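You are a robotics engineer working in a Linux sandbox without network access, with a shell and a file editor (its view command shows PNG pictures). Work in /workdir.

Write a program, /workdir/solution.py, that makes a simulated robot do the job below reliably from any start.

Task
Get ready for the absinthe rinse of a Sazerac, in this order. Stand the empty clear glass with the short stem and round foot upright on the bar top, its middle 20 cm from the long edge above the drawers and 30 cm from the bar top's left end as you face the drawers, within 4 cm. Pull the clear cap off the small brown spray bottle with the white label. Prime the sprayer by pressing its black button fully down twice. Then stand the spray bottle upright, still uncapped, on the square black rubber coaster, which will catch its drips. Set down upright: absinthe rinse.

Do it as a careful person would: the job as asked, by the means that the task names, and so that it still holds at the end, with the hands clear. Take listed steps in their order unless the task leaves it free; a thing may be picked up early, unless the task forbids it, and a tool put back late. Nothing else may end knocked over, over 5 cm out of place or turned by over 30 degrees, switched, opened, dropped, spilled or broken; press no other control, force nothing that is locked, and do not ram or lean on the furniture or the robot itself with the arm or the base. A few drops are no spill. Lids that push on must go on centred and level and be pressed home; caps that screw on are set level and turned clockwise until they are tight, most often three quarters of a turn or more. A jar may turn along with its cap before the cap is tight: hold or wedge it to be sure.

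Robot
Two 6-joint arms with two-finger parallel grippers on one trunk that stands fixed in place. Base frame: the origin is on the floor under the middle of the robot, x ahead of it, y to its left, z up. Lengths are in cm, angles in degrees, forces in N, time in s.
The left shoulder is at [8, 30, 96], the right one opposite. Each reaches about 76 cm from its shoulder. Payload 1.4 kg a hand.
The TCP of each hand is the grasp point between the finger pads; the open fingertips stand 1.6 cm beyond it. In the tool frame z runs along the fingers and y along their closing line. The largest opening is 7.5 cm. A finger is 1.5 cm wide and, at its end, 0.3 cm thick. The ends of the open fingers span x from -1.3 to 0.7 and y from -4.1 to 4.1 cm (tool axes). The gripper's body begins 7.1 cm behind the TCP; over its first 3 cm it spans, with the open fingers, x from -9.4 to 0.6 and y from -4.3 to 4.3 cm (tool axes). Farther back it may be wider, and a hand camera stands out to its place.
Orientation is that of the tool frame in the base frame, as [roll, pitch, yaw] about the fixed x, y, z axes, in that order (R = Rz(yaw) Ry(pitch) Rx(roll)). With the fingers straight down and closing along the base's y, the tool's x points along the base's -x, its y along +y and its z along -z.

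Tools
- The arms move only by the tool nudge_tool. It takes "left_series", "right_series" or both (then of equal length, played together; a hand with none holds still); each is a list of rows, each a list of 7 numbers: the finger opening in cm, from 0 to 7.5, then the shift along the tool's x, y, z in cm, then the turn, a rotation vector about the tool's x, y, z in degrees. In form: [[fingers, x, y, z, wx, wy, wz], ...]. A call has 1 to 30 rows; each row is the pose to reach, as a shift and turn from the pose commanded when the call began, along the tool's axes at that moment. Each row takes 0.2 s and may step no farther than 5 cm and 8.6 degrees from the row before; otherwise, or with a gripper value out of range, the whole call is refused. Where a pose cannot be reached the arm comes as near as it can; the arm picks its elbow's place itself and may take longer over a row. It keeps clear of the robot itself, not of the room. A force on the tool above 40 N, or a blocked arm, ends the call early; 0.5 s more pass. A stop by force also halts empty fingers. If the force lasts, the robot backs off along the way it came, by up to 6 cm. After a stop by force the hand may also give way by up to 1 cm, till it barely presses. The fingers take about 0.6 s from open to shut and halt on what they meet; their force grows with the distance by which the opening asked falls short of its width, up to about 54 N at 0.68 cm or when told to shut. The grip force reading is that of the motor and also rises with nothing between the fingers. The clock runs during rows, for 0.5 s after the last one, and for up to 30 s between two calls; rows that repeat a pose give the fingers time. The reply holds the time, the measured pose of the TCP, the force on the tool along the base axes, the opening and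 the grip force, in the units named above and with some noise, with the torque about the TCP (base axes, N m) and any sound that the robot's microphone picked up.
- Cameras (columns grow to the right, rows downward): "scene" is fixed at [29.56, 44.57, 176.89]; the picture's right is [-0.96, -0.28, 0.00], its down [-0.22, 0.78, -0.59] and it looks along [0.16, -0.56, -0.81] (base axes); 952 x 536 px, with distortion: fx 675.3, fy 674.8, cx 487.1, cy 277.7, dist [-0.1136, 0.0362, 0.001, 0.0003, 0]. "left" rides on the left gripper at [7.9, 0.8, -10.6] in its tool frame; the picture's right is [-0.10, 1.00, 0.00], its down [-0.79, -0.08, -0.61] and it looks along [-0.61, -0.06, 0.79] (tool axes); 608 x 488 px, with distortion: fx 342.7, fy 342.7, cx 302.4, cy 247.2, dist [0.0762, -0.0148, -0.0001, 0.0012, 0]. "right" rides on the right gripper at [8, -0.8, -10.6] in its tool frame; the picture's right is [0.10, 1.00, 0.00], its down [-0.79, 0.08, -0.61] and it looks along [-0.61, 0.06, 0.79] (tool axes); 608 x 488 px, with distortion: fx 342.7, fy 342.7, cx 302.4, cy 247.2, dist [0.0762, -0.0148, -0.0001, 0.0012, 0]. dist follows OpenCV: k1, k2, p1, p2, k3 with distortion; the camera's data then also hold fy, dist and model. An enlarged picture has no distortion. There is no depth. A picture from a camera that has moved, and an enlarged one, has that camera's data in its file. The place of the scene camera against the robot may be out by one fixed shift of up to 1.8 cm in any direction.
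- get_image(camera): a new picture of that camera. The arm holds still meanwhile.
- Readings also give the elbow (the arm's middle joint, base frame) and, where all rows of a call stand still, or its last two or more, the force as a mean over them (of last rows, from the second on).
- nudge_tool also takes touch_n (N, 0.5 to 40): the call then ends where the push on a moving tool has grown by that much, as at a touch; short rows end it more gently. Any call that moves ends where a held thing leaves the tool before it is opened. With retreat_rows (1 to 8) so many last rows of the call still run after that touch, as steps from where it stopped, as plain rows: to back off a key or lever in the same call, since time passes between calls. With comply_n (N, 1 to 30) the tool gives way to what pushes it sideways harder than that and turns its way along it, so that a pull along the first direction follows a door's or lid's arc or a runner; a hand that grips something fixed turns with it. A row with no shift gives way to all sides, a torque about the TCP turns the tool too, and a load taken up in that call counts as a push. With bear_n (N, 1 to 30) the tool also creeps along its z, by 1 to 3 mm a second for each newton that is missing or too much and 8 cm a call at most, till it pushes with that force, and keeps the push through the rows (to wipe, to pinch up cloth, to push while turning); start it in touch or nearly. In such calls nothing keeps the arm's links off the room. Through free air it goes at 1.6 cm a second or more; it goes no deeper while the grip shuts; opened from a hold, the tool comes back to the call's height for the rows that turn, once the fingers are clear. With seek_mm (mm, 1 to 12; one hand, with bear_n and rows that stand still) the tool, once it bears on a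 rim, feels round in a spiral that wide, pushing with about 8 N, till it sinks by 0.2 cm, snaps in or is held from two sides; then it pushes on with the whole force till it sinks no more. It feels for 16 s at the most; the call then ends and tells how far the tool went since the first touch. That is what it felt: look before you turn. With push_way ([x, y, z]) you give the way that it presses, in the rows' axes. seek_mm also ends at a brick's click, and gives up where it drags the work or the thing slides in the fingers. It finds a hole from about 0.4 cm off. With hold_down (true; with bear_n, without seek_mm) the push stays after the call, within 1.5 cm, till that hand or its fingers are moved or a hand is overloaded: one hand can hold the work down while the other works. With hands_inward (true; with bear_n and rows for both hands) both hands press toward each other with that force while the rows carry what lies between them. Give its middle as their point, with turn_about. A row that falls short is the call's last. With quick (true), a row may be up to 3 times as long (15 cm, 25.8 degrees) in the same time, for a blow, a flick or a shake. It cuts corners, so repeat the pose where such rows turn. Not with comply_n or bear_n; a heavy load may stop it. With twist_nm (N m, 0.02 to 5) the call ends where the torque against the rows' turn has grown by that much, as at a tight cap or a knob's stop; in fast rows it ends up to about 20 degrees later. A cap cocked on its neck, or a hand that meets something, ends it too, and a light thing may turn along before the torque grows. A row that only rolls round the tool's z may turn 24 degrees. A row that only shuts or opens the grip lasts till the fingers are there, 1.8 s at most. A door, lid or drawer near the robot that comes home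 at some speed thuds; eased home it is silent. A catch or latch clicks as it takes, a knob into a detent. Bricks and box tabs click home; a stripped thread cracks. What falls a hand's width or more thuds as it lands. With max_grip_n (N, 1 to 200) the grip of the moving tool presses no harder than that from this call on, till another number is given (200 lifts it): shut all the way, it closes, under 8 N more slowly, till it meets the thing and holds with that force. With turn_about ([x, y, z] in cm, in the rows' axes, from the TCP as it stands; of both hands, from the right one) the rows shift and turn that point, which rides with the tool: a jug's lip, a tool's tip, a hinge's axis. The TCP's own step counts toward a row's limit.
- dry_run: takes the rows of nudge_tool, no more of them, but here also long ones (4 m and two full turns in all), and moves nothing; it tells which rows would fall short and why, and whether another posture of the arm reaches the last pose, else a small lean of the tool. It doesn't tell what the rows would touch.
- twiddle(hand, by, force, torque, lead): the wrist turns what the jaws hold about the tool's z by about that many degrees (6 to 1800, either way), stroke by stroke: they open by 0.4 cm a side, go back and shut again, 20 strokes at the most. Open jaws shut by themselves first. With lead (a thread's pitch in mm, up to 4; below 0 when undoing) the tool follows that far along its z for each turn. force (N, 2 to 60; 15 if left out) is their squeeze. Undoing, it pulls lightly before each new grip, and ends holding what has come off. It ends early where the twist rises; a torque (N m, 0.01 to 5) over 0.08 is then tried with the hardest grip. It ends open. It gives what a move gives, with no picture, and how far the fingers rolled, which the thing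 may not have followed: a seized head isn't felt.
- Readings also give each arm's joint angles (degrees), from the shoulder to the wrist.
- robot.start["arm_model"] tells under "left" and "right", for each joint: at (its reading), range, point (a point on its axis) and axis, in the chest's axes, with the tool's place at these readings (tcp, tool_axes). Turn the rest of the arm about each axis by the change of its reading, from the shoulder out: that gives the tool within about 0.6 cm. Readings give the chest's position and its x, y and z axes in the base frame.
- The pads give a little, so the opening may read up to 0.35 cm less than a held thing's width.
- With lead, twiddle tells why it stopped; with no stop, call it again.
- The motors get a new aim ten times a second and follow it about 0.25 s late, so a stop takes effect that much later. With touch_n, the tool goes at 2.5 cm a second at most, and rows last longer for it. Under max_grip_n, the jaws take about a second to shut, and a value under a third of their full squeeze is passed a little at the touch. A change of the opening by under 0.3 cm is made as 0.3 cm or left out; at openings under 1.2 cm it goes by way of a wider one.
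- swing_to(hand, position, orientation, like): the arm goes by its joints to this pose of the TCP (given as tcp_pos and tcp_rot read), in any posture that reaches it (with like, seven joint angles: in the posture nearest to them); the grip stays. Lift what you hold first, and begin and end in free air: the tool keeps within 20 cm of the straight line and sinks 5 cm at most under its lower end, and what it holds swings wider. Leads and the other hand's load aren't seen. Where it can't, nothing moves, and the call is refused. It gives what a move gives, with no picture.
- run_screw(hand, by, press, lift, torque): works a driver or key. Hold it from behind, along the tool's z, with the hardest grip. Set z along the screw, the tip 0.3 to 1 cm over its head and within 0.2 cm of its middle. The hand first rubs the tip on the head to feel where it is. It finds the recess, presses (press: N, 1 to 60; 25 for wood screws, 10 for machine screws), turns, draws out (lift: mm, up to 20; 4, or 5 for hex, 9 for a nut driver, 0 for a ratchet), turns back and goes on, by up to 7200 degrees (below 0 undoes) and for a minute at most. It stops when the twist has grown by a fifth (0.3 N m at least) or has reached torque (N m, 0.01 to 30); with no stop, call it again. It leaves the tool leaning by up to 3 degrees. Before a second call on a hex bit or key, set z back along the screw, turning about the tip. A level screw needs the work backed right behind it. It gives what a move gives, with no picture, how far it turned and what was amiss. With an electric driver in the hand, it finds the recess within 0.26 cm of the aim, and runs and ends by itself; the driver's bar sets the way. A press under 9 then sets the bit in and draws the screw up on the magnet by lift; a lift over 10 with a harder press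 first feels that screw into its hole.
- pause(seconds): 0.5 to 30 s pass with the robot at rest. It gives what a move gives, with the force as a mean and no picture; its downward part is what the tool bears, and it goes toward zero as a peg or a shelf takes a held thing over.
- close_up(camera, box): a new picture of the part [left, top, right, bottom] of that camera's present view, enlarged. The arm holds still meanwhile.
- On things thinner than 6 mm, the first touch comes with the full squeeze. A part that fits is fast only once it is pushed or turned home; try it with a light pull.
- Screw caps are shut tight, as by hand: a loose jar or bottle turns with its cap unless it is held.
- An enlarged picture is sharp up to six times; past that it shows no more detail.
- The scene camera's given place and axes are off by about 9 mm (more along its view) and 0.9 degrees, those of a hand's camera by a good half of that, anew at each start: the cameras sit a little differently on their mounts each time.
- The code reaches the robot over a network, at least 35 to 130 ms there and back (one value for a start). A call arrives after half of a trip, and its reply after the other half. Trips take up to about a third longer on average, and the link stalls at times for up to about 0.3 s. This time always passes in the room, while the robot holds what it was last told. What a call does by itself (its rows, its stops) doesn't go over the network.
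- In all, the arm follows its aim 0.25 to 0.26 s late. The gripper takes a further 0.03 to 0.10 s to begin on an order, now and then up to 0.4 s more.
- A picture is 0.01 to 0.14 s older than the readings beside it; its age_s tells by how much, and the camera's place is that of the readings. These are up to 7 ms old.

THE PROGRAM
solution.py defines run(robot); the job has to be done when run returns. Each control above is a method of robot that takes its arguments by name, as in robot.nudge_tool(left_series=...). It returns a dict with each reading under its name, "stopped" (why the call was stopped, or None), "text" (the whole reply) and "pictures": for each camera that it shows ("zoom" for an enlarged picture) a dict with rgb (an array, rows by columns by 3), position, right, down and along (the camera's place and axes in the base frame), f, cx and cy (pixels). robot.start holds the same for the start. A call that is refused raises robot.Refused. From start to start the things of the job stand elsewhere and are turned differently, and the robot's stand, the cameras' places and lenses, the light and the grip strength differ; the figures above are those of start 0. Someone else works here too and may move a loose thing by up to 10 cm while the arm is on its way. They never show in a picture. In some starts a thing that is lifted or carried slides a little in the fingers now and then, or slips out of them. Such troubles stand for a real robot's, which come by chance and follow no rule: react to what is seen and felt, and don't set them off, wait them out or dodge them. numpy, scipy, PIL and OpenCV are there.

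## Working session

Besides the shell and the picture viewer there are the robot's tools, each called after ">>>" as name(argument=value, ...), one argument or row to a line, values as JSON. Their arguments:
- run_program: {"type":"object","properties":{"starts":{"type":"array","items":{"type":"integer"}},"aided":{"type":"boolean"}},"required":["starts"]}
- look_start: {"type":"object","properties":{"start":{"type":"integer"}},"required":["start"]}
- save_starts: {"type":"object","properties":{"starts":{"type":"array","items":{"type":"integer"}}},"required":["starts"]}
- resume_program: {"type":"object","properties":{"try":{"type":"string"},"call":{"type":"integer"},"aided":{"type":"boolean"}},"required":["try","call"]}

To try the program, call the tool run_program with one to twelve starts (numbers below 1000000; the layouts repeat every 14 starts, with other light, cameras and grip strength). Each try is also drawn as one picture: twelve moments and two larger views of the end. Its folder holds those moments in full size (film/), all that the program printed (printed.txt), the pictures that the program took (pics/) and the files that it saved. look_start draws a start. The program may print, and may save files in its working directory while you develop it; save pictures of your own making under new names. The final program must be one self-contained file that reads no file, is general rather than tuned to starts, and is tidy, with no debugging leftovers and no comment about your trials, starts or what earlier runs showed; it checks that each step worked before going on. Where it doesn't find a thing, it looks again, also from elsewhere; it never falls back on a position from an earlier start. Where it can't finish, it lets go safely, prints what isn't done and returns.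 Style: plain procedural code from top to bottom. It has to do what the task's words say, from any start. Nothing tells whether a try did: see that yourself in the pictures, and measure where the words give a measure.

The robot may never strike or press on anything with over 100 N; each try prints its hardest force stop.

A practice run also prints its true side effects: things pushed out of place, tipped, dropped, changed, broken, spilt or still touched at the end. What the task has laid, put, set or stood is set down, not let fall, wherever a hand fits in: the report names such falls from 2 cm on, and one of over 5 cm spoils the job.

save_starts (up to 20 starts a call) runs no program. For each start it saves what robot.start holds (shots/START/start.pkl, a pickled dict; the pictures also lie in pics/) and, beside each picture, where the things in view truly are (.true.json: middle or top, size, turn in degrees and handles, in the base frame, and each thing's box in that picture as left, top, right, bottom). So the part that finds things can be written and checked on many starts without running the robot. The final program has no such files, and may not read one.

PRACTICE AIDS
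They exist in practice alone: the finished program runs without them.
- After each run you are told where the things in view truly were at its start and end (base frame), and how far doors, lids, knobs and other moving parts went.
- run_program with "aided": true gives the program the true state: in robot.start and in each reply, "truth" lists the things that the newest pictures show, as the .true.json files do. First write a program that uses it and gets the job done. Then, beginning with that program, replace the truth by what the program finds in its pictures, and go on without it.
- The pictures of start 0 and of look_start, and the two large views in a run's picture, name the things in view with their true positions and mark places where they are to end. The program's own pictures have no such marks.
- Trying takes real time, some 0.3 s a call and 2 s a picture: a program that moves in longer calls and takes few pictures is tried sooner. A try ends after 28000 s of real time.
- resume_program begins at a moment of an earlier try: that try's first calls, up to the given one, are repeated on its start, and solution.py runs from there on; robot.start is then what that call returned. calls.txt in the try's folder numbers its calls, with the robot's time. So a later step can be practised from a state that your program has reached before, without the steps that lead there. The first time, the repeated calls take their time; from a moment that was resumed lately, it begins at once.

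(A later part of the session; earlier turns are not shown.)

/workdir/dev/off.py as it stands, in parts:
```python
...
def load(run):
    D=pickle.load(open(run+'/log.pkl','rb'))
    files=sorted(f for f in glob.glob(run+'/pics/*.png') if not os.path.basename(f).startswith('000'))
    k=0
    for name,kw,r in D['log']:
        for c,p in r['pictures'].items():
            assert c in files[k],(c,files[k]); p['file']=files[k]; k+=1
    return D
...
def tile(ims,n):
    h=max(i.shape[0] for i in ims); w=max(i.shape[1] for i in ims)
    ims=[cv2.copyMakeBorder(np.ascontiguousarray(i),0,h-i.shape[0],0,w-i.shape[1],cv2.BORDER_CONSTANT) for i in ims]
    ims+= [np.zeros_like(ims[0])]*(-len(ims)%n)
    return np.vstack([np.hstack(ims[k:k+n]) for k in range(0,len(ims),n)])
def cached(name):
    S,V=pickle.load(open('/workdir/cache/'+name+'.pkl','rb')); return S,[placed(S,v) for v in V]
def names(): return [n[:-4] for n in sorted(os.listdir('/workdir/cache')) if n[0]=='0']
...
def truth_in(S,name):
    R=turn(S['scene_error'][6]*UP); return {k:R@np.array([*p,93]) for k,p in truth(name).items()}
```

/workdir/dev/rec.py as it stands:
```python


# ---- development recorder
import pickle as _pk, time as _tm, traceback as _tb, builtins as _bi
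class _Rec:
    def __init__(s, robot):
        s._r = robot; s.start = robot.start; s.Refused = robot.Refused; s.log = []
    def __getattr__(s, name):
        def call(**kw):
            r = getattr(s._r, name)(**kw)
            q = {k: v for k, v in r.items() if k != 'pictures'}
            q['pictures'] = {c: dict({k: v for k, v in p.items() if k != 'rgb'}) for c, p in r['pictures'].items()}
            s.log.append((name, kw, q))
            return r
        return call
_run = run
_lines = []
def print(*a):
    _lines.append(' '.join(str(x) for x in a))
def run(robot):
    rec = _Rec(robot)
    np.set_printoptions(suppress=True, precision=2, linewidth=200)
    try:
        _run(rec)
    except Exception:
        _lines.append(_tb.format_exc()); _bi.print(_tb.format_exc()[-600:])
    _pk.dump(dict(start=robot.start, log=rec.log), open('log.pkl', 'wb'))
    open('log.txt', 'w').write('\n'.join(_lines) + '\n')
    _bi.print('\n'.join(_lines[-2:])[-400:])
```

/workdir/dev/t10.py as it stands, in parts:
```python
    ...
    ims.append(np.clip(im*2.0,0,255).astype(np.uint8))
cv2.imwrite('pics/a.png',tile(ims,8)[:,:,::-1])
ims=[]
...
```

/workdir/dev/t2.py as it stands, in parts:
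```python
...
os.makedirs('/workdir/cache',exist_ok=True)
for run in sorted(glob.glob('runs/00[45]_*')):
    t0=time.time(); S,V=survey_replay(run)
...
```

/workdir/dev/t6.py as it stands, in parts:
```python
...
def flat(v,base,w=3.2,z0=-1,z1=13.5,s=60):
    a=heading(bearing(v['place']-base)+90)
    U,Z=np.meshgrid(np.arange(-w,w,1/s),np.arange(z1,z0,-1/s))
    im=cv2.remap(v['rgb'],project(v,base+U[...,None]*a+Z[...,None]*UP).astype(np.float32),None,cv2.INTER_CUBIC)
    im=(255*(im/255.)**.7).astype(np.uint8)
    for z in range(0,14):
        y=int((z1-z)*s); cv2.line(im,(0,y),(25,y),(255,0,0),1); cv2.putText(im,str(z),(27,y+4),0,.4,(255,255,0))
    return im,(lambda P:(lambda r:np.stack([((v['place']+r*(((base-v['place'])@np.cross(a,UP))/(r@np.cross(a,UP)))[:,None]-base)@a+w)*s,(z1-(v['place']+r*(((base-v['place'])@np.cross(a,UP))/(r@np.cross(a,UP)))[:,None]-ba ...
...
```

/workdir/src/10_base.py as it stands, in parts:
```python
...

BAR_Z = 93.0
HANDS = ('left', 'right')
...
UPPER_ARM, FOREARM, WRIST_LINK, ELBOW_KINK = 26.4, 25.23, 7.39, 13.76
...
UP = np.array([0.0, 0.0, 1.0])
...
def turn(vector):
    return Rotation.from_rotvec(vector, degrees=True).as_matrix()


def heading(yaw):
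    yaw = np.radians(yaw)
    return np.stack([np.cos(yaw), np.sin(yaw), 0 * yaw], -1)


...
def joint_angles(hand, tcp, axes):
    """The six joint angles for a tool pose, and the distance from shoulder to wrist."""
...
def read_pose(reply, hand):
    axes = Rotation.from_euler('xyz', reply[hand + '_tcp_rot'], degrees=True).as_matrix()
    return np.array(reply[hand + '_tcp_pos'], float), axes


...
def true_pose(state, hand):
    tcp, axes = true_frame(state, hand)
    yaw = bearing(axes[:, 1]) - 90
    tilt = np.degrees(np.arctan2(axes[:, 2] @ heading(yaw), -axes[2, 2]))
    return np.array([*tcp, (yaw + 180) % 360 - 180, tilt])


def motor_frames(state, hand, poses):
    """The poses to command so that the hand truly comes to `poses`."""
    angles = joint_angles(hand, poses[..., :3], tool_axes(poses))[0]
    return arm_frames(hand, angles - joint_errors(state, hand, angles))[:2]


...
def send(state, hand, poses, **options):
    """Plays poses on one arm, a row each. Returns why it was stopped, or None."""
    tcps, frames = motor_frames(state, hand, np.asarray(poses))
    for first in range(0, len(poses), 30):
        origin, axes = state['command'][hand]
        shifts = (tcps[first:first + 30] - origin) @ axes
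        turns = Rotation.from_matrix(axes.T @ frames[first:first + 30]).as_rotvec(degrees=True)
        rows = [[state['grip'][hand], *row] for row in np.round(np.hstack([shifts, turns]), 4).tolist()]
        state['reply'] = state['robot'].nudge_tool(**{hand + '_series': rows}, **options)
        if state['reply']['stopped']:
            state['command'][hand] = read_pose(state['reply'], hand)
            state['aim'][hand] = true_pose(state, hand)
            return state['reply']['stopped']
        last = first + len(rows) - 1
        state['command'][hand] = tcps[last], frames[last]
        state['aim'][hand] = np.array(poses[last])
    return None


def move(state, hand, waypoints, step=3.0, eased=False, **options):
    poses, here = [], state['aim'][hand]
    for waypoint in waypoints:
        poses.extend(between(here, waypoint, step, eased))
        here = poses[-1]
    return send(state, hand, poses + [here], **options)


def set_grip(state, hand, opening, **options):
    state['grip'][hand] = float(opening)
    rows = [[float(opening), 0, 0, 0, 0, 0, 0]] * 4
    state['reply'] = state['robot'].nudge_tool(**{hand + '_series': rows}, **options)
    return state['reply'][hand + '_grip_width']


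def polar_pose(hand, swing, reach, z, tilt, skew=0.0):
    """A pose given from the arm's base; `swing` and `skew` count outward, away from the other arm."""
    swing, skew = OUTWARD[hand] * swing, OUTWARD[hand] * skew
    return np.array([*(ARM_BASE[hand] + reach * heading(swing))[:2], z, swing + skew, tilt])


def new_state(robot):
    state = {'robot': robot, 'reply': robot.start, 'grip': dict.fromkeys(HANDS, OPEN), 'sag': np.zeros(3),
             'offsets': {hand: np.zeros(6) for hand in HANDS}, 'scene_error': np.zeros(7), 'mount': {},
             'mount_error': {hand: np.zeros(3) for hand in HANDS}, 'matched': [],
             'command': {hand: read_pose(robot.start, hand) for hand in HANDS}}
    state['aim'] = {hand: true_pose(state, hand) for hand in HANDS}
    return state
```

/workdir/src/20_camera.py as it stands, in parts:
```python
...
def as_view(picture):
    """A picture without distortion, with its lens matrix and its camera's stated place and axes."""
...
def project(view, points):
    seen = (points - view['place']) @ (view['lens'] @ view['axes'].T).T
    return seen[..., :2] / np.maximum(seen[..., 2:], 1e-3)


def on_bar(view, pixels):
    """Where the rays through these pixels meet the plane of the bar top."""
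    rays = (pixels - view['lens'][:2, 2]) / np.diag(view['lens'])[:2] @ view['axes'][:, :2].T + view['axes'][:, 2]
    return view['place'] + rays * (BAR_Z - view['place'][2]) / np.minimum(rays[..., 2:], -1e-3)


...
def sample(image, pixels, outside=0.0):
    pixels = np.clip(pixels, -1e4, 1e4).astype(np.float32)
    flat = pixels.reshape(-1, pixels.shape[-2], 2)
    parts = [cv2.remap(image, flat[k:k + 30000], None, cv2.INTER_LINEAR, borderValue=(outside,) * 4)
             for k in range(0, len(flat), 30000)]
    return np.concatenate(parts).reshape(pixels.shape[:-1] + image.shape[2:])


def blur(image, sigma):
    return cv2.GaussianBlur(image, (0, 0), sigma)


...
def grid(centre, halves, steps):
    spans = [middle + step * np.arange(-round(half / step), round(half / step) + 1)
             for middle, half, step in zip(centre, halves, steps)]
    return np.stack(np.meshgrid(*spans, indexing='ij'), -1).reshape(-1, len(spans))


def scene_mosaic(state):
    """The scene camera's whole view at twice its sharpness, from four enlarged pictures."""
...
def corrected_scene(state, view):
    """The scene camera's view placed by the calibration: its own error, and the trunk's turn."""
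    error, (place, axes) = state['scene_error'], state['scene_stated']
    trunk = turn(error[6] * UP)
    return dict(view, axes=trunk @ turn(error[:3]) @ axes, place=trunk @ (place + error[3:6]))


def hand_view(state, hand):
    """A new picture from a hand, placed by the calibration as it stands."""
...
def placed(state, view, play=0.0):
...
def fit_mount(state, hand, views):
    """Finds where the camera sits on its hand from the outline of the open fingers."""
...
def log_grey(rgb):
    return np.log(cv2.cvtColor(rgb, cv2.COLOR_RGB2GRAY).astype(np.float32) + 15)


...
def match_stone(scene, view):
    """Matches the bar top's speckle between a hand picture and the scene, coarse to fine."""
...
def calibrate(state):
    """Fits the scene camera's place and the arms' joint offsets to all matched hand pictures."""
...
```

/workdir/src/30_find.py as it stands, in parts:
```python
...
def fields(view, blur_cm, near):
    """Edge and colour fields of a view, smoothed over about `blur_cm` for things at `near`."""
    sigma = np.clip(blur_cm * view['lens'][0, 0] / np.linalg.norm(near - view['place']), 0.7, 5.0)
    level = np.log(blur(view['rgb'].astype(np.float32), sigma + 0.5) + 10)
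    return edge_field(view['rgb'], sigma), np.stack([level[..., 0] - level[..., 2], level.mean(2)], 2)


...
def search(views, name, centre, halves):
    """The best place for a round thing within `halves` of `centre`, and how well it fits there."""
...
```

View /workdir/start0/pics/000_scene.png

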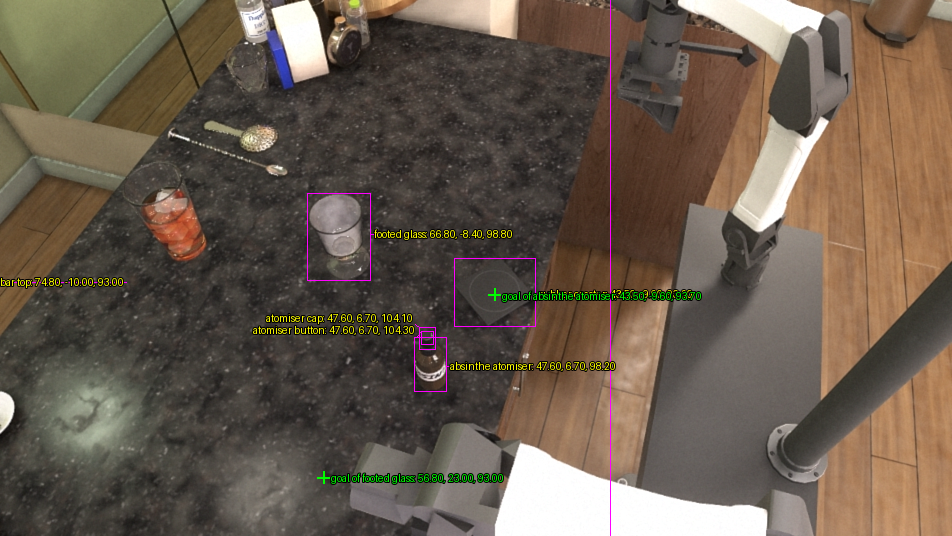

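```bash
cd /workdir && cat >> src/30_find.py <<'EOF'


def search_coaster(view, centre, halves):
    """Finds the coaster by its thin light ring on an otherwise plain face."""
    spans = [middle + np.arange(-half - 4.5, half + 4.5, 0.1) for middle, half in zip(centre[:2], halves)]
    points = np.stack(np.meshgrid(*spans, [BAR_Z + COASTER_HEIGHT], indexing='ij'), -1)[:, :, 0]
    grey = sample(blur(log_grey(view['rgb']), 0.6), project(view, points), np.nan)
    detail = np.nan_to_num(np.clip(blur(grey, 1.0) - blur(grey, 3.0), -0.04, 0.04))
    radius = np.hypot(*np.mgrid[-43:44, -43:44]).astype(np.float32) / 10
    disc, line = (radius < 4.2).astype(np.float32), np.exp(-((radius - 3.7) / 0.12) ** 2)
    line = (line - blur(line, 3.0)) * disc
    energy = cv2.filter2D(detail * detail, -1, disc) + 0.003 ** 2 * disc.sum()
    scores = (cv2.filter2D(detail, -1, line / np.linalg.norm(line)) / np.sqrt(energy))[45:-45, 45:-45]
    best = np.unravel_index(scores.argmax(), scores.shape)
    return points[45:-45, 45:-45][best] - COASTER_HEIGHT * UP, scores.max()


def off_stone(view, stone):
    """For each pixel, from 0 to 1, how much browner or lighter it is than the stone at the points `stone`."""
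    colours = fields(view, 0.0, stone[0])[1]
    usual = np.nanmedian(sample(colours, project(view, stone), np.nan), 0)
    return np.clip(((colours - usual) / [0.3, 1.0]).max(2) * 2 - 1, 0, 1)


def border_support(views, starts, along, outward, length):
    """How well the slab's border, as a line from each of `starts`, parts stone from other things."""
    total = np.zeros(len(starts))
    for view in views:
        side_seen = ((view['place'] - starts) * outward).sum(1) > 0
        line = (starts - SLAB * side_seen[:, None] * UP)[:, None] + np.arange(1, length, 1.5)[:, None] * along[:, None]
        for gap in (0.25, 1.0):
            outside, inside = (sample(view['off stone'], project(view, line + way * outward[:, None]), np.nan)
                               for way in (gap, -gap))
            total += np.nansum(outside * (1 - inside) - inside * (1 - outside), 1) / 2
    return 1.5 * total


def find_corner(views, stone):
    """The bar top's front left corner, the yaw of its left end, and how many cm of each border were seen."""
    views = [dict(view, **{'off stone': off_stone(view, stone)}) for view in views]
    depth, yaw = grid((42, 0), (22, 9), (0.2, 0.3)).T
    starts = depth[:, None] * heading(yaw) + 50 * heading(yaw + 90) + BAR_Z * UP
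    front = border_support(views, starts, heading(yaw - 90), -heading(yaw), 100)
    start, yaw = starts[front.argmax()], yaw[front.argmax()]
    starts = start + np.arange(-45, 50, 0.2)[:, None] * heading(yaw + 90)
    yaws = np.full(len(starts), yaw)
    end = border_support(views, starts, heading(yaws), heading(yaws + 90), 45)
    return starts[end.argmax()], yaw, min(front.max(), end.max())
EOF
sed -i 's/^BAR_Z = 93.0/BAR_Z, SLAB, COASTER_HEIGHT = 93.0, 4.0, 0.4/' src/10_base.py
cat > dev/t11.py <<'EOF'
exec(open('/workdir/dev/off.py').read())
_b=border_support
def border_support(*a):
    r=_b(*a); L.append((r,a[1],a[3])); return r
for name in names():
    S,V=cached(name); T=truth_in(S,name); sc=S['scene']; t0=time.time()
    p,s=search_coaster(sc,[58,0],[25,55]); t1=time.time()
    hv=[search_coaster(v,p,[10,10]) for v in V]
    stone=np.vstack([on_bar(sc,v['pairs'][:,2:]) for v in S['matched']])
    out=[]
    for SLAB in (2.5,3,3.5,4):
        L=[]; c,yaw,seen=find_corner([sc]+[placed(S,v) for v in S['matched']],stone); out.append(L[0][0].max())
    SLAB=3.0;L=[]; t2=time.time(); c,yaw,seen=find_corner([sc]+[placed(S,v) for v in S['matched']],stone)
    sec=[r[abs(((st-st[r.argmax()])*o).sum(1))>6].max() for r,st,o in L]
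    print(name,'coaster',(p-T['coaster'])[:2],'%.2f t%.1f'%(s,t1-t0),np.array([x[1] for x in hv if np.linalg.norm(x[0]-p)<1]),'false %.2f'%max(x[1] for x in hv if np.linalg.norm(x[0]-p)>1),'| corner',(c-T['corner'])[:2],'yaw %.1f'%(yaw-S['scene_error'][6]),np.round([l[0].max() for l in L]),np.round(sec),np.round(out),'t%.1f'%(time.time()-t2))
EOF
python dev/t11.py 2>&1 | grep -v Warn
```

```text
004_start23 coaster [0.39 0.08] 0.58 t0.1 [0.26 0.56 0.65] false 0.17 | corner [ 0.   -2.26] yaw 0.2 [119.  74.] [33. 13.] [117. 119. 120. 122.] t2.0
004_start4 coaster [0.29 0.02] 0.69 t0.1 [0.65 0.52 0.2 ] false 0.15 | corner [ 0.4  -0.94] yaw -0.3 [117.  73.] [35.  8.] [107. 117. 118. 118.] t2.7
004_start6 coaster [0.32 1.15] 0.69 t0.1 [0.34 0.62 0.7  0.54 0.64] false 0.14 | corner [-0.78 -0.83] yaw 0.6 [163.  79.] [56. 12.] [160. 163. 184. 193.] t2.1
005_start0 coaster [ 0.15 -0.55] 0.72 t0.1 [0.7  0.67 0.48] false 0.16 | corner [ 1.17 -1.2 ] yaw -0.6 [155.  32.] [54.  5.] [155. 155. 154. 153.] t1.9
005_start1 coaster [-0.5   0.03] 0.57 t0.1 [0.64 0.62] false 0.15 | corner [-0.11 -1.86] yaw -0.1 [183.  82.] [54.  8.] [185. 183. 180. 170.] t2.0
005_start10 coaster [-0.66  0.26] 0.68 t0.1 [0.66 0.74 0.52 0.72] false 0.16 | corner [-0.41 -1.8 ] yaw 0.0 [141.  79.] [43. 10.] [144. 141. 142. 131.] t2.1
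005_start11 coaster [-0.55  0.2 ] 0.71 t0.1 [0.47 0.31 0.41 0.34 0.41] false 0.20 | corner [-0.47 -1.56] yaw 0.0 [156. 103.] [42.  9.] [163. 156. 148. 143.] t1.9
005_start12 coaster [ 0.78 -0.62] 0.66 t0.1 [0.42 0.2  0.63 0.44] false 0.20 | corner [ 2.2  -1.29] yaw -1.2 [131.  83.] [50. 13.] [137. 131. 124. 119.] t2.1
005_start13 coaster [0.83 0.04] 0.66 t0.1 [0.39 0.62 0.74 0.44] false 0.18 | corner [ 1.57 -1.07] yaw -0.1 [108.  58.] [25.  7.] [112. 108. 106. 104.] t1.9
005_start3 coaster [-0.58  0.62] 0.67 t0.1 [0.43 0.44 0.58] false 0.16 | corner [-0.58 -1.19] yaw 0.3 [164.  59.] [59.  3.] [160. 164. 163. 153.] t1.9
005_start30 coaster [-0.1  -0.17] 0.65 t0.1 [0.52 0.61 0.2  0.68 0.55] false 0.21 | corner [ 0.88 -1.61] yaw -0.4 [118.  58.] [32.  9.] [121. 118. 116. 111.] t1.9
005_start32 coaster [ 0.22 -0.23] 0.65 t0.1 [0.63 0.63] false 0.16 | corner [ 1.3  -1.11] yaw -0.9 [123.  70.] [31. 13.] [125. 123. 121. 122.] t2.2
005_start5 coaster [ 0.52 -0.27] 0.56 t0.1 [0.66 0.39 0.14 0.39] false 0.14 | corner [ 1.31 -1.56] yaw -0.3 [114.  74.] [32.  6.] [117. 114. 106. 106.] t1.9
005_start7 coaster [0.11 0.25] 0.65 t0.1 [0.6  0.66 0.61 0.26] false 0.18 | corner [ 0.5 -1.7] yaw -0.1 [140.  64.] [36. 10.] [141. 140. 133. 130.] t2.3
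005_start8 coaster [0.46 0.49] 0.58 t0.1 [0.5  0.68 0.39] false 0.16 | corner [ 0.74 -1.52] yaw 0.2 [136.  72.] [34. 17.] [140. 136. 132. 128.] t1.9
```

```bash
cd /workdir
cat > dev/t12.py <<'EOF'
exec(open('/workdir/dev/off.py').read())
R=[]
for ri,run in enumerate(sorted(glob.glob('runs/00[45]_*'))):
    D=load(run); cmd={h:read_pose(D['start'],h) for h in HANDS}
    for n,kw,r in D['log']:
        if n!='nudge_tool': continue
        for h in HANDS:
            if h+'_series' in kw:
                rows=np.array(kw[h+'_series']); o,A=cmd[h]
                if abs(rows[:,1:]).max()==0: continue
                T=o+rows[:,1:4]@A.T; F=A@turn(rows[:,4:]); q=joint_angles(h,T,F)[0]; cmd[h]=T[-1],F[-1]
                qm=joint_angles(h,*read_pose(r,h))[0]
                if len(q)<4: continue
                lever=np.sin(np.radians(np.cumsum(qm[1:4])-[0,ELBOW_KINK,0])); tq=np.cumsum((lever*[8.5,5,1.4])[::-1])[::-1]
                R.append(np.r_[ri,h=='left',qm-q[-1],q[-1]-q[-4],0,tq,0,0])
R=np.array(R)
import matplotlib; matplotlib.use('Agg'); import matplotlib.pyplot as plt
f,ax=plt.subplots(2,3,figsize=(16,9))
for j in range(6): a=ax.flat[j]; a.scatter(R[:,8+j],R[:,2+j],c=R[:,14+j] if 0<j<4 else R[:,0],s=10); a.set_title('J%d'%(j+1)); a.grid()
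plt.savefig('pics/a.png')
EOF
python dev/t12.py
```

```text
Traceback (most recent call last):
  File "/workdir/dev/t12.py", line 17, in <module>
    import matplotlib; matplotlib.use('Agg'); import matplotlib.pyplot as plt
    ^^^^^^^^^^^^^^^^^
ModuleNotFoundError: No module named 'matplotlib'
```

```bash
cd /workdir && python - <<'EOF'
s=open('dev/t12.py').read(); s=s[:s.index('import matplotlib')]
s+='''
for j in range(6):
    m=abs(R[:,8+j])>.7; A=np.c_[np.sign(R[:,8+j]),np.ones(len(R)),R[:,14+j]][m]; y=R[m,2+j]
    c=np.linalg.lstsq(A,y,rcond=None)[0]; print('J',j+1,m.sum(),'coef',c.round(3),'raw sd %.2f res sd %.2f'%(y.std(),(y-A@c).std()),'torque range',R[:,14+j].min().round(1),R[:,14+j].max().round(1))
    print('    per run fr',np.array([np.linalg.lstsq(A[R[m,0]==k][:,:2],(y-A[:,2]*c[2])[R[m,0]==k],rcond=None)[0] for k in range(15)]).T)
'''
open('dev/t12.py','w').write(s)
EOF
python dev/t12.py
```

```text
J 1 210 coef [-0.17 -0.01  0.  ] raw sd 0.23 res sd 0.16 torque range 0.0 0.0
    per run fr [[-0.13 -0.14 -0.18 -0.12 -0.16 -0.21 -0.3  -0.15 -0.12 -0.17 -0.14 -0.18 -0.13 -0.2  -0.16]
 [-0.03 -0.06 -0.06  0.04  0.01 -0.04  0.04  0.01 -0.07  0.03  0.    0.02 -0.    0.03 -0.08]]
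J 2 152 coef [-0.68  0.3  -0.02] raw sd 0.30 res sd 0.28 torque range 4.8 8.6
    per run fr [[-0.15 -0.16 -0.72 -0.21 -0.24 -0.18 -0.26 -0.13 -0.24 -0.18 -0.18 -0.17 -0.17 -0.18 -0.14]
 [-0.15 -0.16  0.25 -0.21 -0.24 -0.18 -0.26 -0.13 -0.24 -0.18 -0.18 -0.17 -0.17 -0.18 -0.14]]
J 3 210 coef [-0.42 -0.04  0.03] raw sd 0.54 res sd 0.46 torque range 4.8 6.0
    per run fr [[-0.29 -0.4  -0.27 -0.47 -0.39 -0.33 -0.68 -0.26 -0.6  -0.4  -0.4  -0.44 -0.46 -0.61 -0.34]
 [ 0.   -0.08  0.21  0.02  0.07 -0.02 -0.17  0.03  0.06 -0.09 -0.03 -0.15 -0.08 -0.25 -0.15]]
J 4 150 coef [-0.29 -0.26  0.24] raw sd 0.40 res sd 0.29 torque range 0.4 1.2
    per run fr [[-0.25 -0.35 -0.16 -0.39 -0.26 -0.22 -0.4  -0.25 -0.28 -0.24 -0.33 -0.3  -0.15 -0.54 -0.24]
 [-0.18 -0.25 -0.27 -0.44 -0.19 -0.2  -0.36 -0.22 -0.25 -0.54 -0.26 -0.24  0.01 -0.37 -0.14]]
J 5 104 coef [-0.39 -0.    0.  ] raw sd 0.42 res sd 0.16 torque range 0.0 0.0
    per run fr [[-0.36 -0.42 -0.36 -0.39 -0.38 -0.33 -0.53 -0.33 -0.33 -0.39 -0.39 -0.38 -0.46 -0.46 -0.41]
 [ 0.09  0.05 -0.03  0.01 -0.12  0.06 -0.14  0.06  0.05 -0.04  0.   -0.02 -0.02 -0.    0.01]]
J 6 177 coef [-0.27 -0.01  0.  ] raw sd 0.32 res sd 0.18 torque range 0.0 0.0
    per run fr [[-0.2  -0.28 -0.3  -0.27 -0.35 -0.23 -0.28 -0.15 -0.28 -0.31 -0.29 -0.24 -0.37 -0.3  -0.2 ]
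 [-0.06 -0.1   0.02  0.03 -0.   -0.03  0.04  0.01 -0.03  0.    0.    0.03 -0.01  0.    0.01]]
```

```bash
cd /workdir && python - <<'EOF'
s=open('src/10_base.py').read()
s=s.replace('''    tcps, frames = motor_frames(state, hand, np.asarray(poses))
''','''    tcps, frames = motor_frames(state, hand, np.asarray(poses) + [*state['lead'][hand], 0, 0])
''')
s=s.replace('''            state['aim'][hand] = true_pose(state, hand)
            return state['reply']['stopped']''','''            state['aim'][hand], state['lead'][hand] = true_pose(state, hand), np.zeros(3)
            return state['reply']['stopped']''')
s=s.replace('''def set_grip(''','''def settle(state, hand, tolerance=0.12):
    """The soft joints trail their command: lets it lead until the hand has come to its aim."""
    aim = state['aim'][hand]
    for _ in range(6):
        error = (aim - true_pose(state, hand))[:3]
        if np.linalg.norm(error) < tolerance:
            break
        state['lead'][hand] = np.clip(state['lead'][hand] + 0.85 * error, -2.0, 2.0)
        if send(state, hand, [aim]):
            break


def set_grip(''')
s=s.replace("""             'command':""","""             'lead': {hand: np.zeros(3) for hand in HANDS}, 'command':""")
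open('src/10_base.py','w').write(s)
EOF
cat > dev/exp_common.py <<'EOF'

SURVEY = ((30, 34, 110, 22, 0), (-5, 38, 110, 27, 0), (-42, 41, 110, 30, 0), (-25, 47, 113, 48, -30))
def park(S, h):
    S['lead'][h] = np.zeros(3); return move(S, h, [polar_pose(h, 25, 28, 110, 18)])
def survey(S):
    for h in HANDS: park(S, h)
    S['scene'] = scene_mosaic(S); V = []
    for h in HANDS:
        own = []
        for v in SURVEY:
            move(S, h, [polar_pose(h, *v)]); own.append(hand_view(S, h))
        park(S, h); fit_mount(S, h, own); V += own
    for v in V:
        pr = match_stone(S['scene'], placed(S, v))
        if pr is not None: S['matched'].append(dict(v, pairs=pr))
    print('calib', len(S['matched']), calibrate(S), S['scene_error'], S['sag'], S['offsets'])
    for h in HANDS: S['aim'][h] = true_pose(S, h)
    S['scene'] = scene_mosaic(S); S['at'] = {}
    for k in ('glass', 'bottle'):
        S['at'][k], s = search([S['scene']], k, [60, 0, 93], [25, 55, 0]); print(k, S['at'][k], s)
    S['at']['coaster'], s = search_coaster(S['scene'], [58, 0], [25, 55]); print('coaster', S['at']['coaster'], s)
    _pk.dump({k: v for k, v in S.items() if k not in ('robot', 'scene', 'matched', 'reply')}, open('state.pkl', 'wb'))
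def pose_at(base, height, yaw, tilt, back=0.0):
    return np.array([*(base + height * UP - back * heading(yaw)), yaw, tilt])
def dry(S, h, poses):
    tcps, frames = motor_frames(S, h, np.asarray(poses)); origin, axes = S['command'][h]
    rows = [[S['grip'][h], *r] for r in np.round(np.hstack([(tcps - origin) @ axes, Rotation.from_matrix(axes.T @ frames).as_rotvec(degrees=True)]), 4).tolist()]
    return S['robot'].dry_run(**{h + '_series': rows})['text']
def rep(S, h, label):
    r = S['reply']; print(label, 't', r['time_s'], 'err', true_pose(S, h) - S['aim'][h], 'lead', S['lead'][h], 'F', r[h + '_contact_force'], 'w', r[h + '_grip_width'], r[h + '_finger_force'], 'stop', r['stopped'], {k: v for k, v in r.items() if 'sound' in k or 'reach' in k})
def sight(S, h, name, halves=(1.2, 1.2, 0.8)):
    v = hand_view(S, h); p, s = search([v], name, S['at'][name], halves); p2, s2 = search([v], name, S['at'][name], [halves[0], halves[1], 0])
    print('  sight', h, name, 'rel scene', p - S['at'][name], round(s, 2), 'z fixed', p2 - S['at'][name], round(s2, 2), 'in tool', (p + 5 * UP - v['tcp']) @ v['tool']); return p
def zoom(S, P, half=13):
    v = corrected_scene(S, as_view(S['robot'].start['pictures']['scene'])); uv = project(v, P); r = half * v['lens'][0, 0] / np.linalg.norm(P - v['place'])
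    box = np.clip([uv[0] - 1.77 * r, uv[1] - r, uv[0] + 1.77 * r, uv[1] + r], 0, [951, 535, 951, 535]).astype(int).tolist()
    return corrected_scene(S, as_view(S['robot'].close_up(camera='scene', box=box)['pictures']['zoom']))
EOF
cat > dev/expA.py <<'EOF'
def run(robot):
    S = new_state(robot); survey(S); B = S['at']['bottle']
    h = 'left'; yaw, tilt, H = -85, 65, 5.6
    move(S, h, [pose_at(B, 20, yaw, tilt, 5)]); rep(S, h, 'above')
    move(S, h, [pose_at(B, H + 1.5, yaw, tilt, 5)], 1.5); rep(S, h, 'down'); settle(S, h); rep(S, h, 'settled')
    p = sight(S, h, 'bottle')
    move(S, h, [pose_at(p, H, yaw, tilt, 0.3)], 1.0); rep(S, h, 'in'); settle(S, h); rep(S, h, 'settled')
    p = sight(S, h, 'bottle')
    set_grip(S, h, 0, max_grip_n=30); rep(S, h, 'gripped'); print(S['reply']['text'])
    p = sight(S, h, 'bottle')
    g = 'right'
    move(S, g, [pose_at(B, 17, 90, 52, 12)]); rep(S, g, 'above')
    sight(S, g, 'bottle')
    for opening in (7.5, 4.0):
        set_grip(S, g, opening)
        for y2 in (95, 70, 45, 20):
            for t2 in (45, 55, 70):
                print('DRY', opening, y2, t2, dry(S, g, [pose_at(B, 11.3, y2, t2, b) for b in (10, 8, 6, 4, 3, 2, 1, 0)])[:400])
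    zoom(S, B + 8 * UP)
EOF
cat > build.sh <<'EOF'
#!/bin/bash
# usage: build.sh extra files...   (dev build with recorder)
cat src/[1-3]*.py "$@" dev/rec.py > solution.py && python -c "import ast;ast.parse(open('solution.py').read())"
EOF
chmod +x build.sh; ./build.sh dev/exp_common.py dev/expA.py
```

```text
(no output)
```

>>> run_program(
  starts=[7],
)

```text
start 7: the program ran to its end; ended at 65 s after 74 calls; force stops 0; side effects: atomiser is still touched; picture: runs/006_start7/film.png
truly, at the start (base frame, cm): footed glass middle [66.5, -11.0, 98.8], turned 172.0 degrees; bar top top [74.8, -15.0, 93.0], turned -90.0 degrees; absinthe atomiser middle [53.3, -1.0, 98.2], turned 172.0 degrees; atomiser button middle [53.3, -1.0, 104.3], slid to -0.0 (shut 0.0, open 0.4); rubber coaster middle [49.7, -15.9, 93.2], turned -117.0 degrees; atomiser cap middle [53.3, -1.0, 104.1], turned 172.0 degrees; top left bar cupboard drawer middle [62.1, 15.0, 77.7], slid to 0.0 (shut 0.0, open 45.5)
truly, at the end (base frame, cm): footed glass middle [66.5, -11.0, 98.8], turned 172.0 degrees; bar top top [74.8, -15.0, 93.0], turned -90.0 degrees; absinthe atomiser middle [53.0, -1.0, 98.3], turned 172.0 degrees; atomiser button middle [53.0, -1.0, 104.3], slid to -0.0 (shut 0.0, open 0.4); rubber coaster middle [49.7, -15.9, 93.2], turned -117.0 degrees; atomiser cap middle [53.0, -1.0, 104.1], turned 172.0 degrees; top left bar cupboard drawer middle [62.1, 15.0, 77.7], slid to 0.0 (shut 0.0, open 45.5); second left bar cupboard drawer middle [62.1, 15.0, 63.4], slid to 0.0 (shut 0.0, open 45.5); mixing glass middle [93.1, -8.7, 100.5], turned -90.0 degrees; right bar cupboard drawer middle [62.1, -45.0, 77.7], slid to 0.0 (shut 0.0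, open 45.5)
truly, parts that move: atomiser button slides from 0 (shut) to 4 (open) mm: -0 at the start, -0 to -0 on the way, -0 at the end; top left bar cupboard drawer slides from 0 (shut) to 455 (open) mm: 0 at the start, 0 to 0 on the way, 0 at the end; right bar cupboard drawer slides from 0 (shut) to 455 (open) mm: 0 at the start, 0 to 0 on the way, 0 at the end; second left bar cupboard drawer slides from 0 (shut) to 455 (open) mm: 0 at the start, 0 to 0 on the way, 0 at the end
DRY 4.0 20 55 every row is in reach
DRY 4.0 20 70 every row is in reach
```

```bash
cd /workdir && cat runs/006_start7/log.txt; ls runs/006_start7/pics | tail -8
```

```text
calib 8 0.14481151127284342 [ 0.43  0.58 -0.2   0.94  0.12 -0.69 -0.73] [0.03 0.05 0.47] {'left': array([ 0.05, -0.16,  0.22, -0.11, -1.24, -0.34]), 'right': array([-0.74, -0.16,  0.34,  1.46,  0.22,  1.7 ])}
glass [ 66.34 -11.45  93.  ] 0.5812779872120126
bottle [53.32 -1.36 93.  ] 0.6765466200041916
coaster [58.9 -8.3 93. ] 0.2554693
above t 40.5 err [-1.06  0.62 -0.9   0.66 -0.27] lead [0. 0. 0.] F [-3.6, 0.8, -1.8] w 7.49 0.0 stop None {}
down t 43.1 err [ 0.21  0.1  -0.68  0.33 -0.68] lead [0. 0. 0.] F [2.1, 0.2, -0.6] w 7.49 0.0 stop None {}
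settled t 46.1 err [-0.05 -0.01  0.09  0.24 -0.58] lead [-0.26 -0.2   1.14] F [-0.5, -0.1, -3.0] w 7.49 0.0 stop None {}
  sight left bottle rel scene [-0.21 -0.9   0.18] 0.91 z fixed [-0.12 -1.77  0.  ] 0.75 in tool [-0.71 -0.24  6.16]
in t 48.4 err [-0.58 -0.06  1.45 -0.06  0.04] lead [-0.26 -0.2   1.14] F [-6.7, 2.4, -1.2] w 7.49 0.1 stop None {}
settled t 52.9 err [-0.01  0.   -0.28  0.11  0.04] lead [ 0.06  0.13 -0.22] F [-3.9, 1.2, 0.2] w 7.49 0.0 stop None {}
  sight left bottle rel scene [-0.06 -0.42  0.16] 1.01 z fixed [-0.09 -0.07  0.  ] 0.81 in tool [ 0.38  0.2  -0.  ]
gripped t 56.2 err [-0.07  0.03 -0.37  0.05 -0.15] lead [ 0.06  0.13 -0.22] F [0.4, -0.2, 0.5] w 3.69 27.3 stop None {}
time_s: 56.2
left_tcp_pos: [53.33, -1.81, 98.29]
left_tcp_rot: [179.2, 64.1, 95.0]
left_contact_force: [0.4, -0.2, 0.5]
left_mean force: [0.56, -0.46, -0.16]
left_moment: [0.01, 0.04, 0.04]
left_grip_width: 3.69
left_finger_force: 27.3
left_joint angles: [22.3, 40.9, 0.0, 65.5, 29.3, 37.6, -39.5]
left_elbow: [23.8, 22.7, 115.91]
right_tcp_pos: [31.32, -41.81, 109.99]
right_tcp_rot: [180.0, 18.4, 155.2]
right_contact_force: [-1.4, 1.5, -3.0]
right_mean force: [-1.66, 0.93, -2.09]
right_moment: [0.0, -0.03, 0.07]
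right_grip_width: 7.49
right_finger_force: 0.0
right_joint angles: [-25.0, 0.4, 0.0, 75.5, 85.6, 89.9, -0.2]
right_elbow: [8.02, -30.92, 122.39]
left joints allow a turn about the tool's z of: [80.0, -160.0]
chest position: [0.0, 0.0, 96.0]
chest axes: [[1.0, 0.0, 0.0], [0.0, 1.0, 0.0], [0.0, 0.0, 1.0]]
  sight left bottle rel scene [-0.34 -0.6   0.19] 0.97 z fixed [-0.37 -0.03  0.  ] 0.74 in tool [ 0.18 -0.04  0.12]
above t 61.2 err [ -3.12  -4.15   0.09 -17.    -4.78] lead [0. 0. 0.] F [2.1, -0.4, 0.4] w 7.49 0.0 stop None {'right hand out of reach, approached as far as the arm can': 'row 20 (row 20: joint 4 at its end (1 is at the shoulder); short by 0.4 cm and 1.0 degrees)'}
  sight right bottle rel scene [-0.4   1.37 -0.64] 0.83 z fixed [-0.64  0.24  0.  ] 0.8 in tool [-2.61  2.72 21.5 ]
DRY 7.5 95 45 right hand would fall short: row 4, 5, 6, 7, 8 (row 4: joint 4 at its end (1 is at the shoulder); short by 2.0 cm and 0.0 degrees; no clear posture reaches the last pose from here; it does with the tool turned by [-1.0, -11.0, -10.0] degrees about the base axes)
DRY 7.5 95 55 right hand would fall short: row 8 (row 8: the arm can't take that pose from this posture; short by 1.0 cm and 0.0 degrees; no clear posture reaches the last pose from here; it does with the tool turned by [-1.0, -9.0, -12.0] degrees about the base axes)
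DRY 7.5 95 70 every row is in reach
DRY 7.5 70 45 right hand would fall short: row 5, 6, 7, 8 (row 5: the arm can't take that pose from this posture; short by 0.6 cm and 0.0 degrees; no clear posture reaches the last pose from here; it does with the tool turned by [12.0, -8.0, 1.0] degrees about the base axes)
DRY 7.5 70 55 every row is in reach
DRY 7.5 70 70 every row is in reach
DRY 7.5 45 45 right hand would fall short: row 8 (row 8: the arm can't take that pose from this posture; short by 0.6 cm and 0.0 degrees; no clear posture reaches the last pose from here; it does with the tool turned by [12.0, -5.0, 8.0] degrees about the base axes)
DRY 7.5 45 55 every row is in reach
DRY 7.5 45 70 every row is in reach
DRY 7.5 20 45 right hand would fall short: row 7, 8 (row 7: the arm can't take that pose from this posture; short by 0.7 cm and 0.0 degrees; no clear posture reaches the last pose from here; it does with the tool turned by [8.0, -9.0, 8.0] degrees about the base axes)
DRY 7.5 20 55 every row is in reach
DRY 7.5 20 70 every row is in reach
DRY 4.0 95 45 right hand would fall short: row 4, 5, 6, 7, 8 (row 4: joint 4 at its end (1 is at the shoulder); short by 2.0 cm and 0.0 degrees; no clear posture reaches the last pose from here; it does with the tool turned by [-1.0, -11.0, -10.0] degrees about the base axes)
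DRY 4.0 95 55 right hand would fall short: row 8 (row 8: the arm can't take that pose from this posture; short by 1.0 cm and 0.0 degrees; no clear posture reaches the last pose from here; it does with the tool turned by [-1.0, -9.0, -12.0] degrees about the base axes)
DRY 4.0 95 70 every row is in reach
DRY 4.0 70 45 right hand would fall short: row 5, 6, 7, 8 (row 5: the arm can't take that pose from this posture; short by 0.6 cm and 0.0 degrees; no clear posture reaches the last pose from here; it does with the tool turned by [12.0, -8.0, 1.0] degrees about the base axes)
DRY 4.0 70 55 every row is in reach
DRY 4.0 70 70 every row is in reach
DRY 4.0 45 45 right hand would fall short: row 8 (row 8: the arm can't take that pose from this posture; short by 0.6 cm and 0.0 degrees; no clear posture reaches the last pose from here; it does with the tool turned by [12.0, -5.0, 8.0] degrees about the base axes)
DRY 4.0 45 55 every row is in reach
DRY 4.0 45 70 every row is in reach
DRY 4.0 20 45 right hand would fall short: row 7, 8 (row 7: the arm can't take that pose from this posture; short by 0.7 cm and 0.0 degrees; no clear posture reaches the last pose from here; it does with the tool turned by [8.0, -9.0, 8.0] degrees about the base axes)
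DRY 4.0 20 55 every row is in reach
DRY 4.0 20 70 every row is in reach
051_left.json
051_left.png
053_left.json
053_left.png
056_right.json
056_right.png
083_zoom.json
083_zoom.png
```

```bash
cd /workdir && cat >> dev/off.py <<'EOF'
def sheet(run,pat,n=3,scale=1.0,out='pics/a.png'):
    fs=[f for p in pat for f in sorted(glob.glob(f'/workdir/runs/{run}/pics/{p}.png'))]; ims=[]
    for f in fs:
        im=cv2.imread(f)
        if 'left' in f or 'right' in f: im=im[::-1,::-1].copy()
        im=cv2.resize(im,None,fx=scale,fy=scale,interpolation=cv2.INTER_AREA); cv2.putText(im,os.path.basename(f)[:-4],(5,18),0,.55,(0,255,255),1); ims.append(im)
    cv2.imwrite('/workdir/'+out,tile(ims,n))
def jointlog(run,hand,t0=0,t1=1e9):
    D=load('/workdir/runs/'+run); cmd=read_pose(D['start'],hand); pq=pm=0
    for i,(n,kw,r) in enumerate(D['log']):
        if n!='nudge_tool' or hand+'_series' not in kw: continue
        rows=np.array(kw[hand+'_series']); o,A=cmd; T=o+rows[-1,1:4]@A.T; F=A@turn(rows[-1,4:]); q=joint_angles(hand,T,F)[0]
        cmd=read_pose(r,hand) if r['stopped'] else (T,F); qm=joint_angles(hand,*read_pose(r,hand))[0]
        if t0<=r['time_s']<=t1: print(i,r['time_s'],len(rows),'dcmd',q-pq,'dmeas',qm-pm,'lag',qm-q,'xyz',read_pose(r,hand)[0]-T)
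        pq,pm=q,qm
EOF
python - <<'EOF'
exec(open('/workdir/dev/off.py').read())
print(sorted(os.listdir('runs/006_start7/pics'))[::2])
sheet('006_start7',['04?_left','05?_left','05?_right'],4,.75)
sheet('006_start7',['02?_zoom','03?_zoom','08?_zoom'],3,.62,'pics/b.png')
jointlog('006_start7','left',38)
EOF
```

```text
['000_left.json', '000_right.json', '000_scene.json', '003_zoom.json', '004_zoom.json', '005_zoom.json', '006_zoom.json', '009_left.json', '011_left.json', '014_left.json', '016_left.json', '020_right.json', '022_right.json', '025_right.json', '027_right.json', '030_zoom.json', '031_zoom.json', '032_zoom.json', '033_zoom.json', '042_left.json', '051_left.json', '053_left.json', '056_right.json', '083_zoom.json']
28 40.5 24 dcmd [-41.11  49.48 -60.89  -8.18 -56.51  48.  ] dmeas [-40.77  48.55 -58.61  -9.52 -55.72  47.44] lag [ 0.23 -1.57  2.73 -1.46  0.5  -0.28] xyz [0.12 0.28 0.12]
29 43.1 10 dcmd [ -0.   -13.4   53.   -39.65  -0.    -0.  ] dmeas [ -0.17 -10.9   49.78 -37.78  -0.     0.35] lag [ 0.06  0.93 -0.49  0.42  0.5   0.07] xyz [ 0.2   0.11 -0.68]
30 43.8 1 dcmd [-0.16 -0.44 -0.55  0.79  0.1  -0.24] dmeas [-0.06 -0.36 -0.17  0.26 -0.   -0.03] lag [ 0.15  1.   -0.1  -0.11  0.4   0.28] xyz [ 0.29  0.16 -0.87]
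31 44.6 1 dcmd [-0.1  -0.26 -0.13  0.27  0.06 -0.15] dmeas [ 0.01 -0.11  0.07  0.09 -0.03 -0.08] lag [ 0.27  1.15  0.11 -0.29  0.31  0.35] xyz [ 0.34  0.23 -1.09]
32 45.3 1 dcmd [-0.1  -0.11 -0.29  0.28  0.06 -0.15] dmeas [-0.16 -0.1  -0.22  0.46  0.07 -0.18] lag [ 0.21  1.16  0.18 -0.1   0.32  0.31] xyz [ 0.24  0.21 -1.16]
33 46.1 1 dcmd [ 0.04  0.2  -0.56  0.41 -0.02  0.06] dmeas [ 0.03  0.   -0.41  0.27 -0.07  0.04] lag [ 0.2   0.96  0.33 -0.23  0.27  0.29] xyz [ 0.21  0.19 -1.05]
35 48.4 7 dcmd [-6.15  3.82 -2.02 -8.61  4.08 -8.15] dmeas [-6.27  2.17 -1.91 -7.86  3.55 -8.55] lag [ 0.08 -0.69  0.44  0.51 -0.26 -0.1 ] xyz [-0.32  0.15  0.3 ]
36 49.1 1 dcmd [ 0.27  1.35  0.46 -1.55 -0.19  0.32] dmeas [ 0.17  1.39 -0.1  -1.34  0.03 -0.01] lag [-0.02 -0.65 -0.11  0.73 -0.04 -0.43] xyz [-0.25  0.05  0.55]
37 49.9 1 dcmd [ 0.1   0.01  0.85 -0.76 -0.07  0.12] dmeas [ 0.04  0.04  0.19 -0.68 -0.    0.13] lag [-0.09 -0.63 -0.77  0.81  0.03 -0.42] xyz [-0.1  -0.06  0.92]
38 50.6 1 dcmd [ 0.06 -0.34  1.41 -1.01 -0.04  0.07] dmeas [ 0.04 -0.09  1.61 -1.26 -0.02 -0.12] lag [-0.11 -0.39 -0.57  0.57  0.06 -0.61] xyz [-0.09 -0.09  0.61]
39 51.4 1 dcmd [ 0.03 -0.13 -0.26  0.43 -0.02  0.04] dmeas [-0.02  0.02 -0.08  0.11 -0.05  0.13] lag [-0.16 -0.23 -0.38  0.25  0.03 -0.52] xyz [-0.09 -0.15  0.4 ]
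40 52.1 1 dcmd [ 0.06 -0.09 -0.31  0.46 -0.04  0.07] dmeas [ 0.06 -0.01 -0.01  0.1   0.1   0.05] lag [-0.16 -0.14 -0.08 -0.1   0.16 -0.54] xyz [-0.05 -0.13  0.18]
41 52.9 1 dcmd [-0.02 -0.12 -0.3   0.4   0.01 -0.02] dmeas [ 0.    0.01  0.01  0.12 -0.09  0.01] lag [-0.14 -0.02  0.22 -0.38  0.06 -0.5 ] xyz [-0.07 -0.13 -0.06]
43 56.2 4 dcmd [0. 0. 0. 0. 0. 0.] dmeas [-0.01  0.08 -0.09  0.4   0.03  0.17] lag [-0.15  0.06  0.13  0.01  0.09 -0.33] xyz [-0.13 -0.1  -0.16]
```

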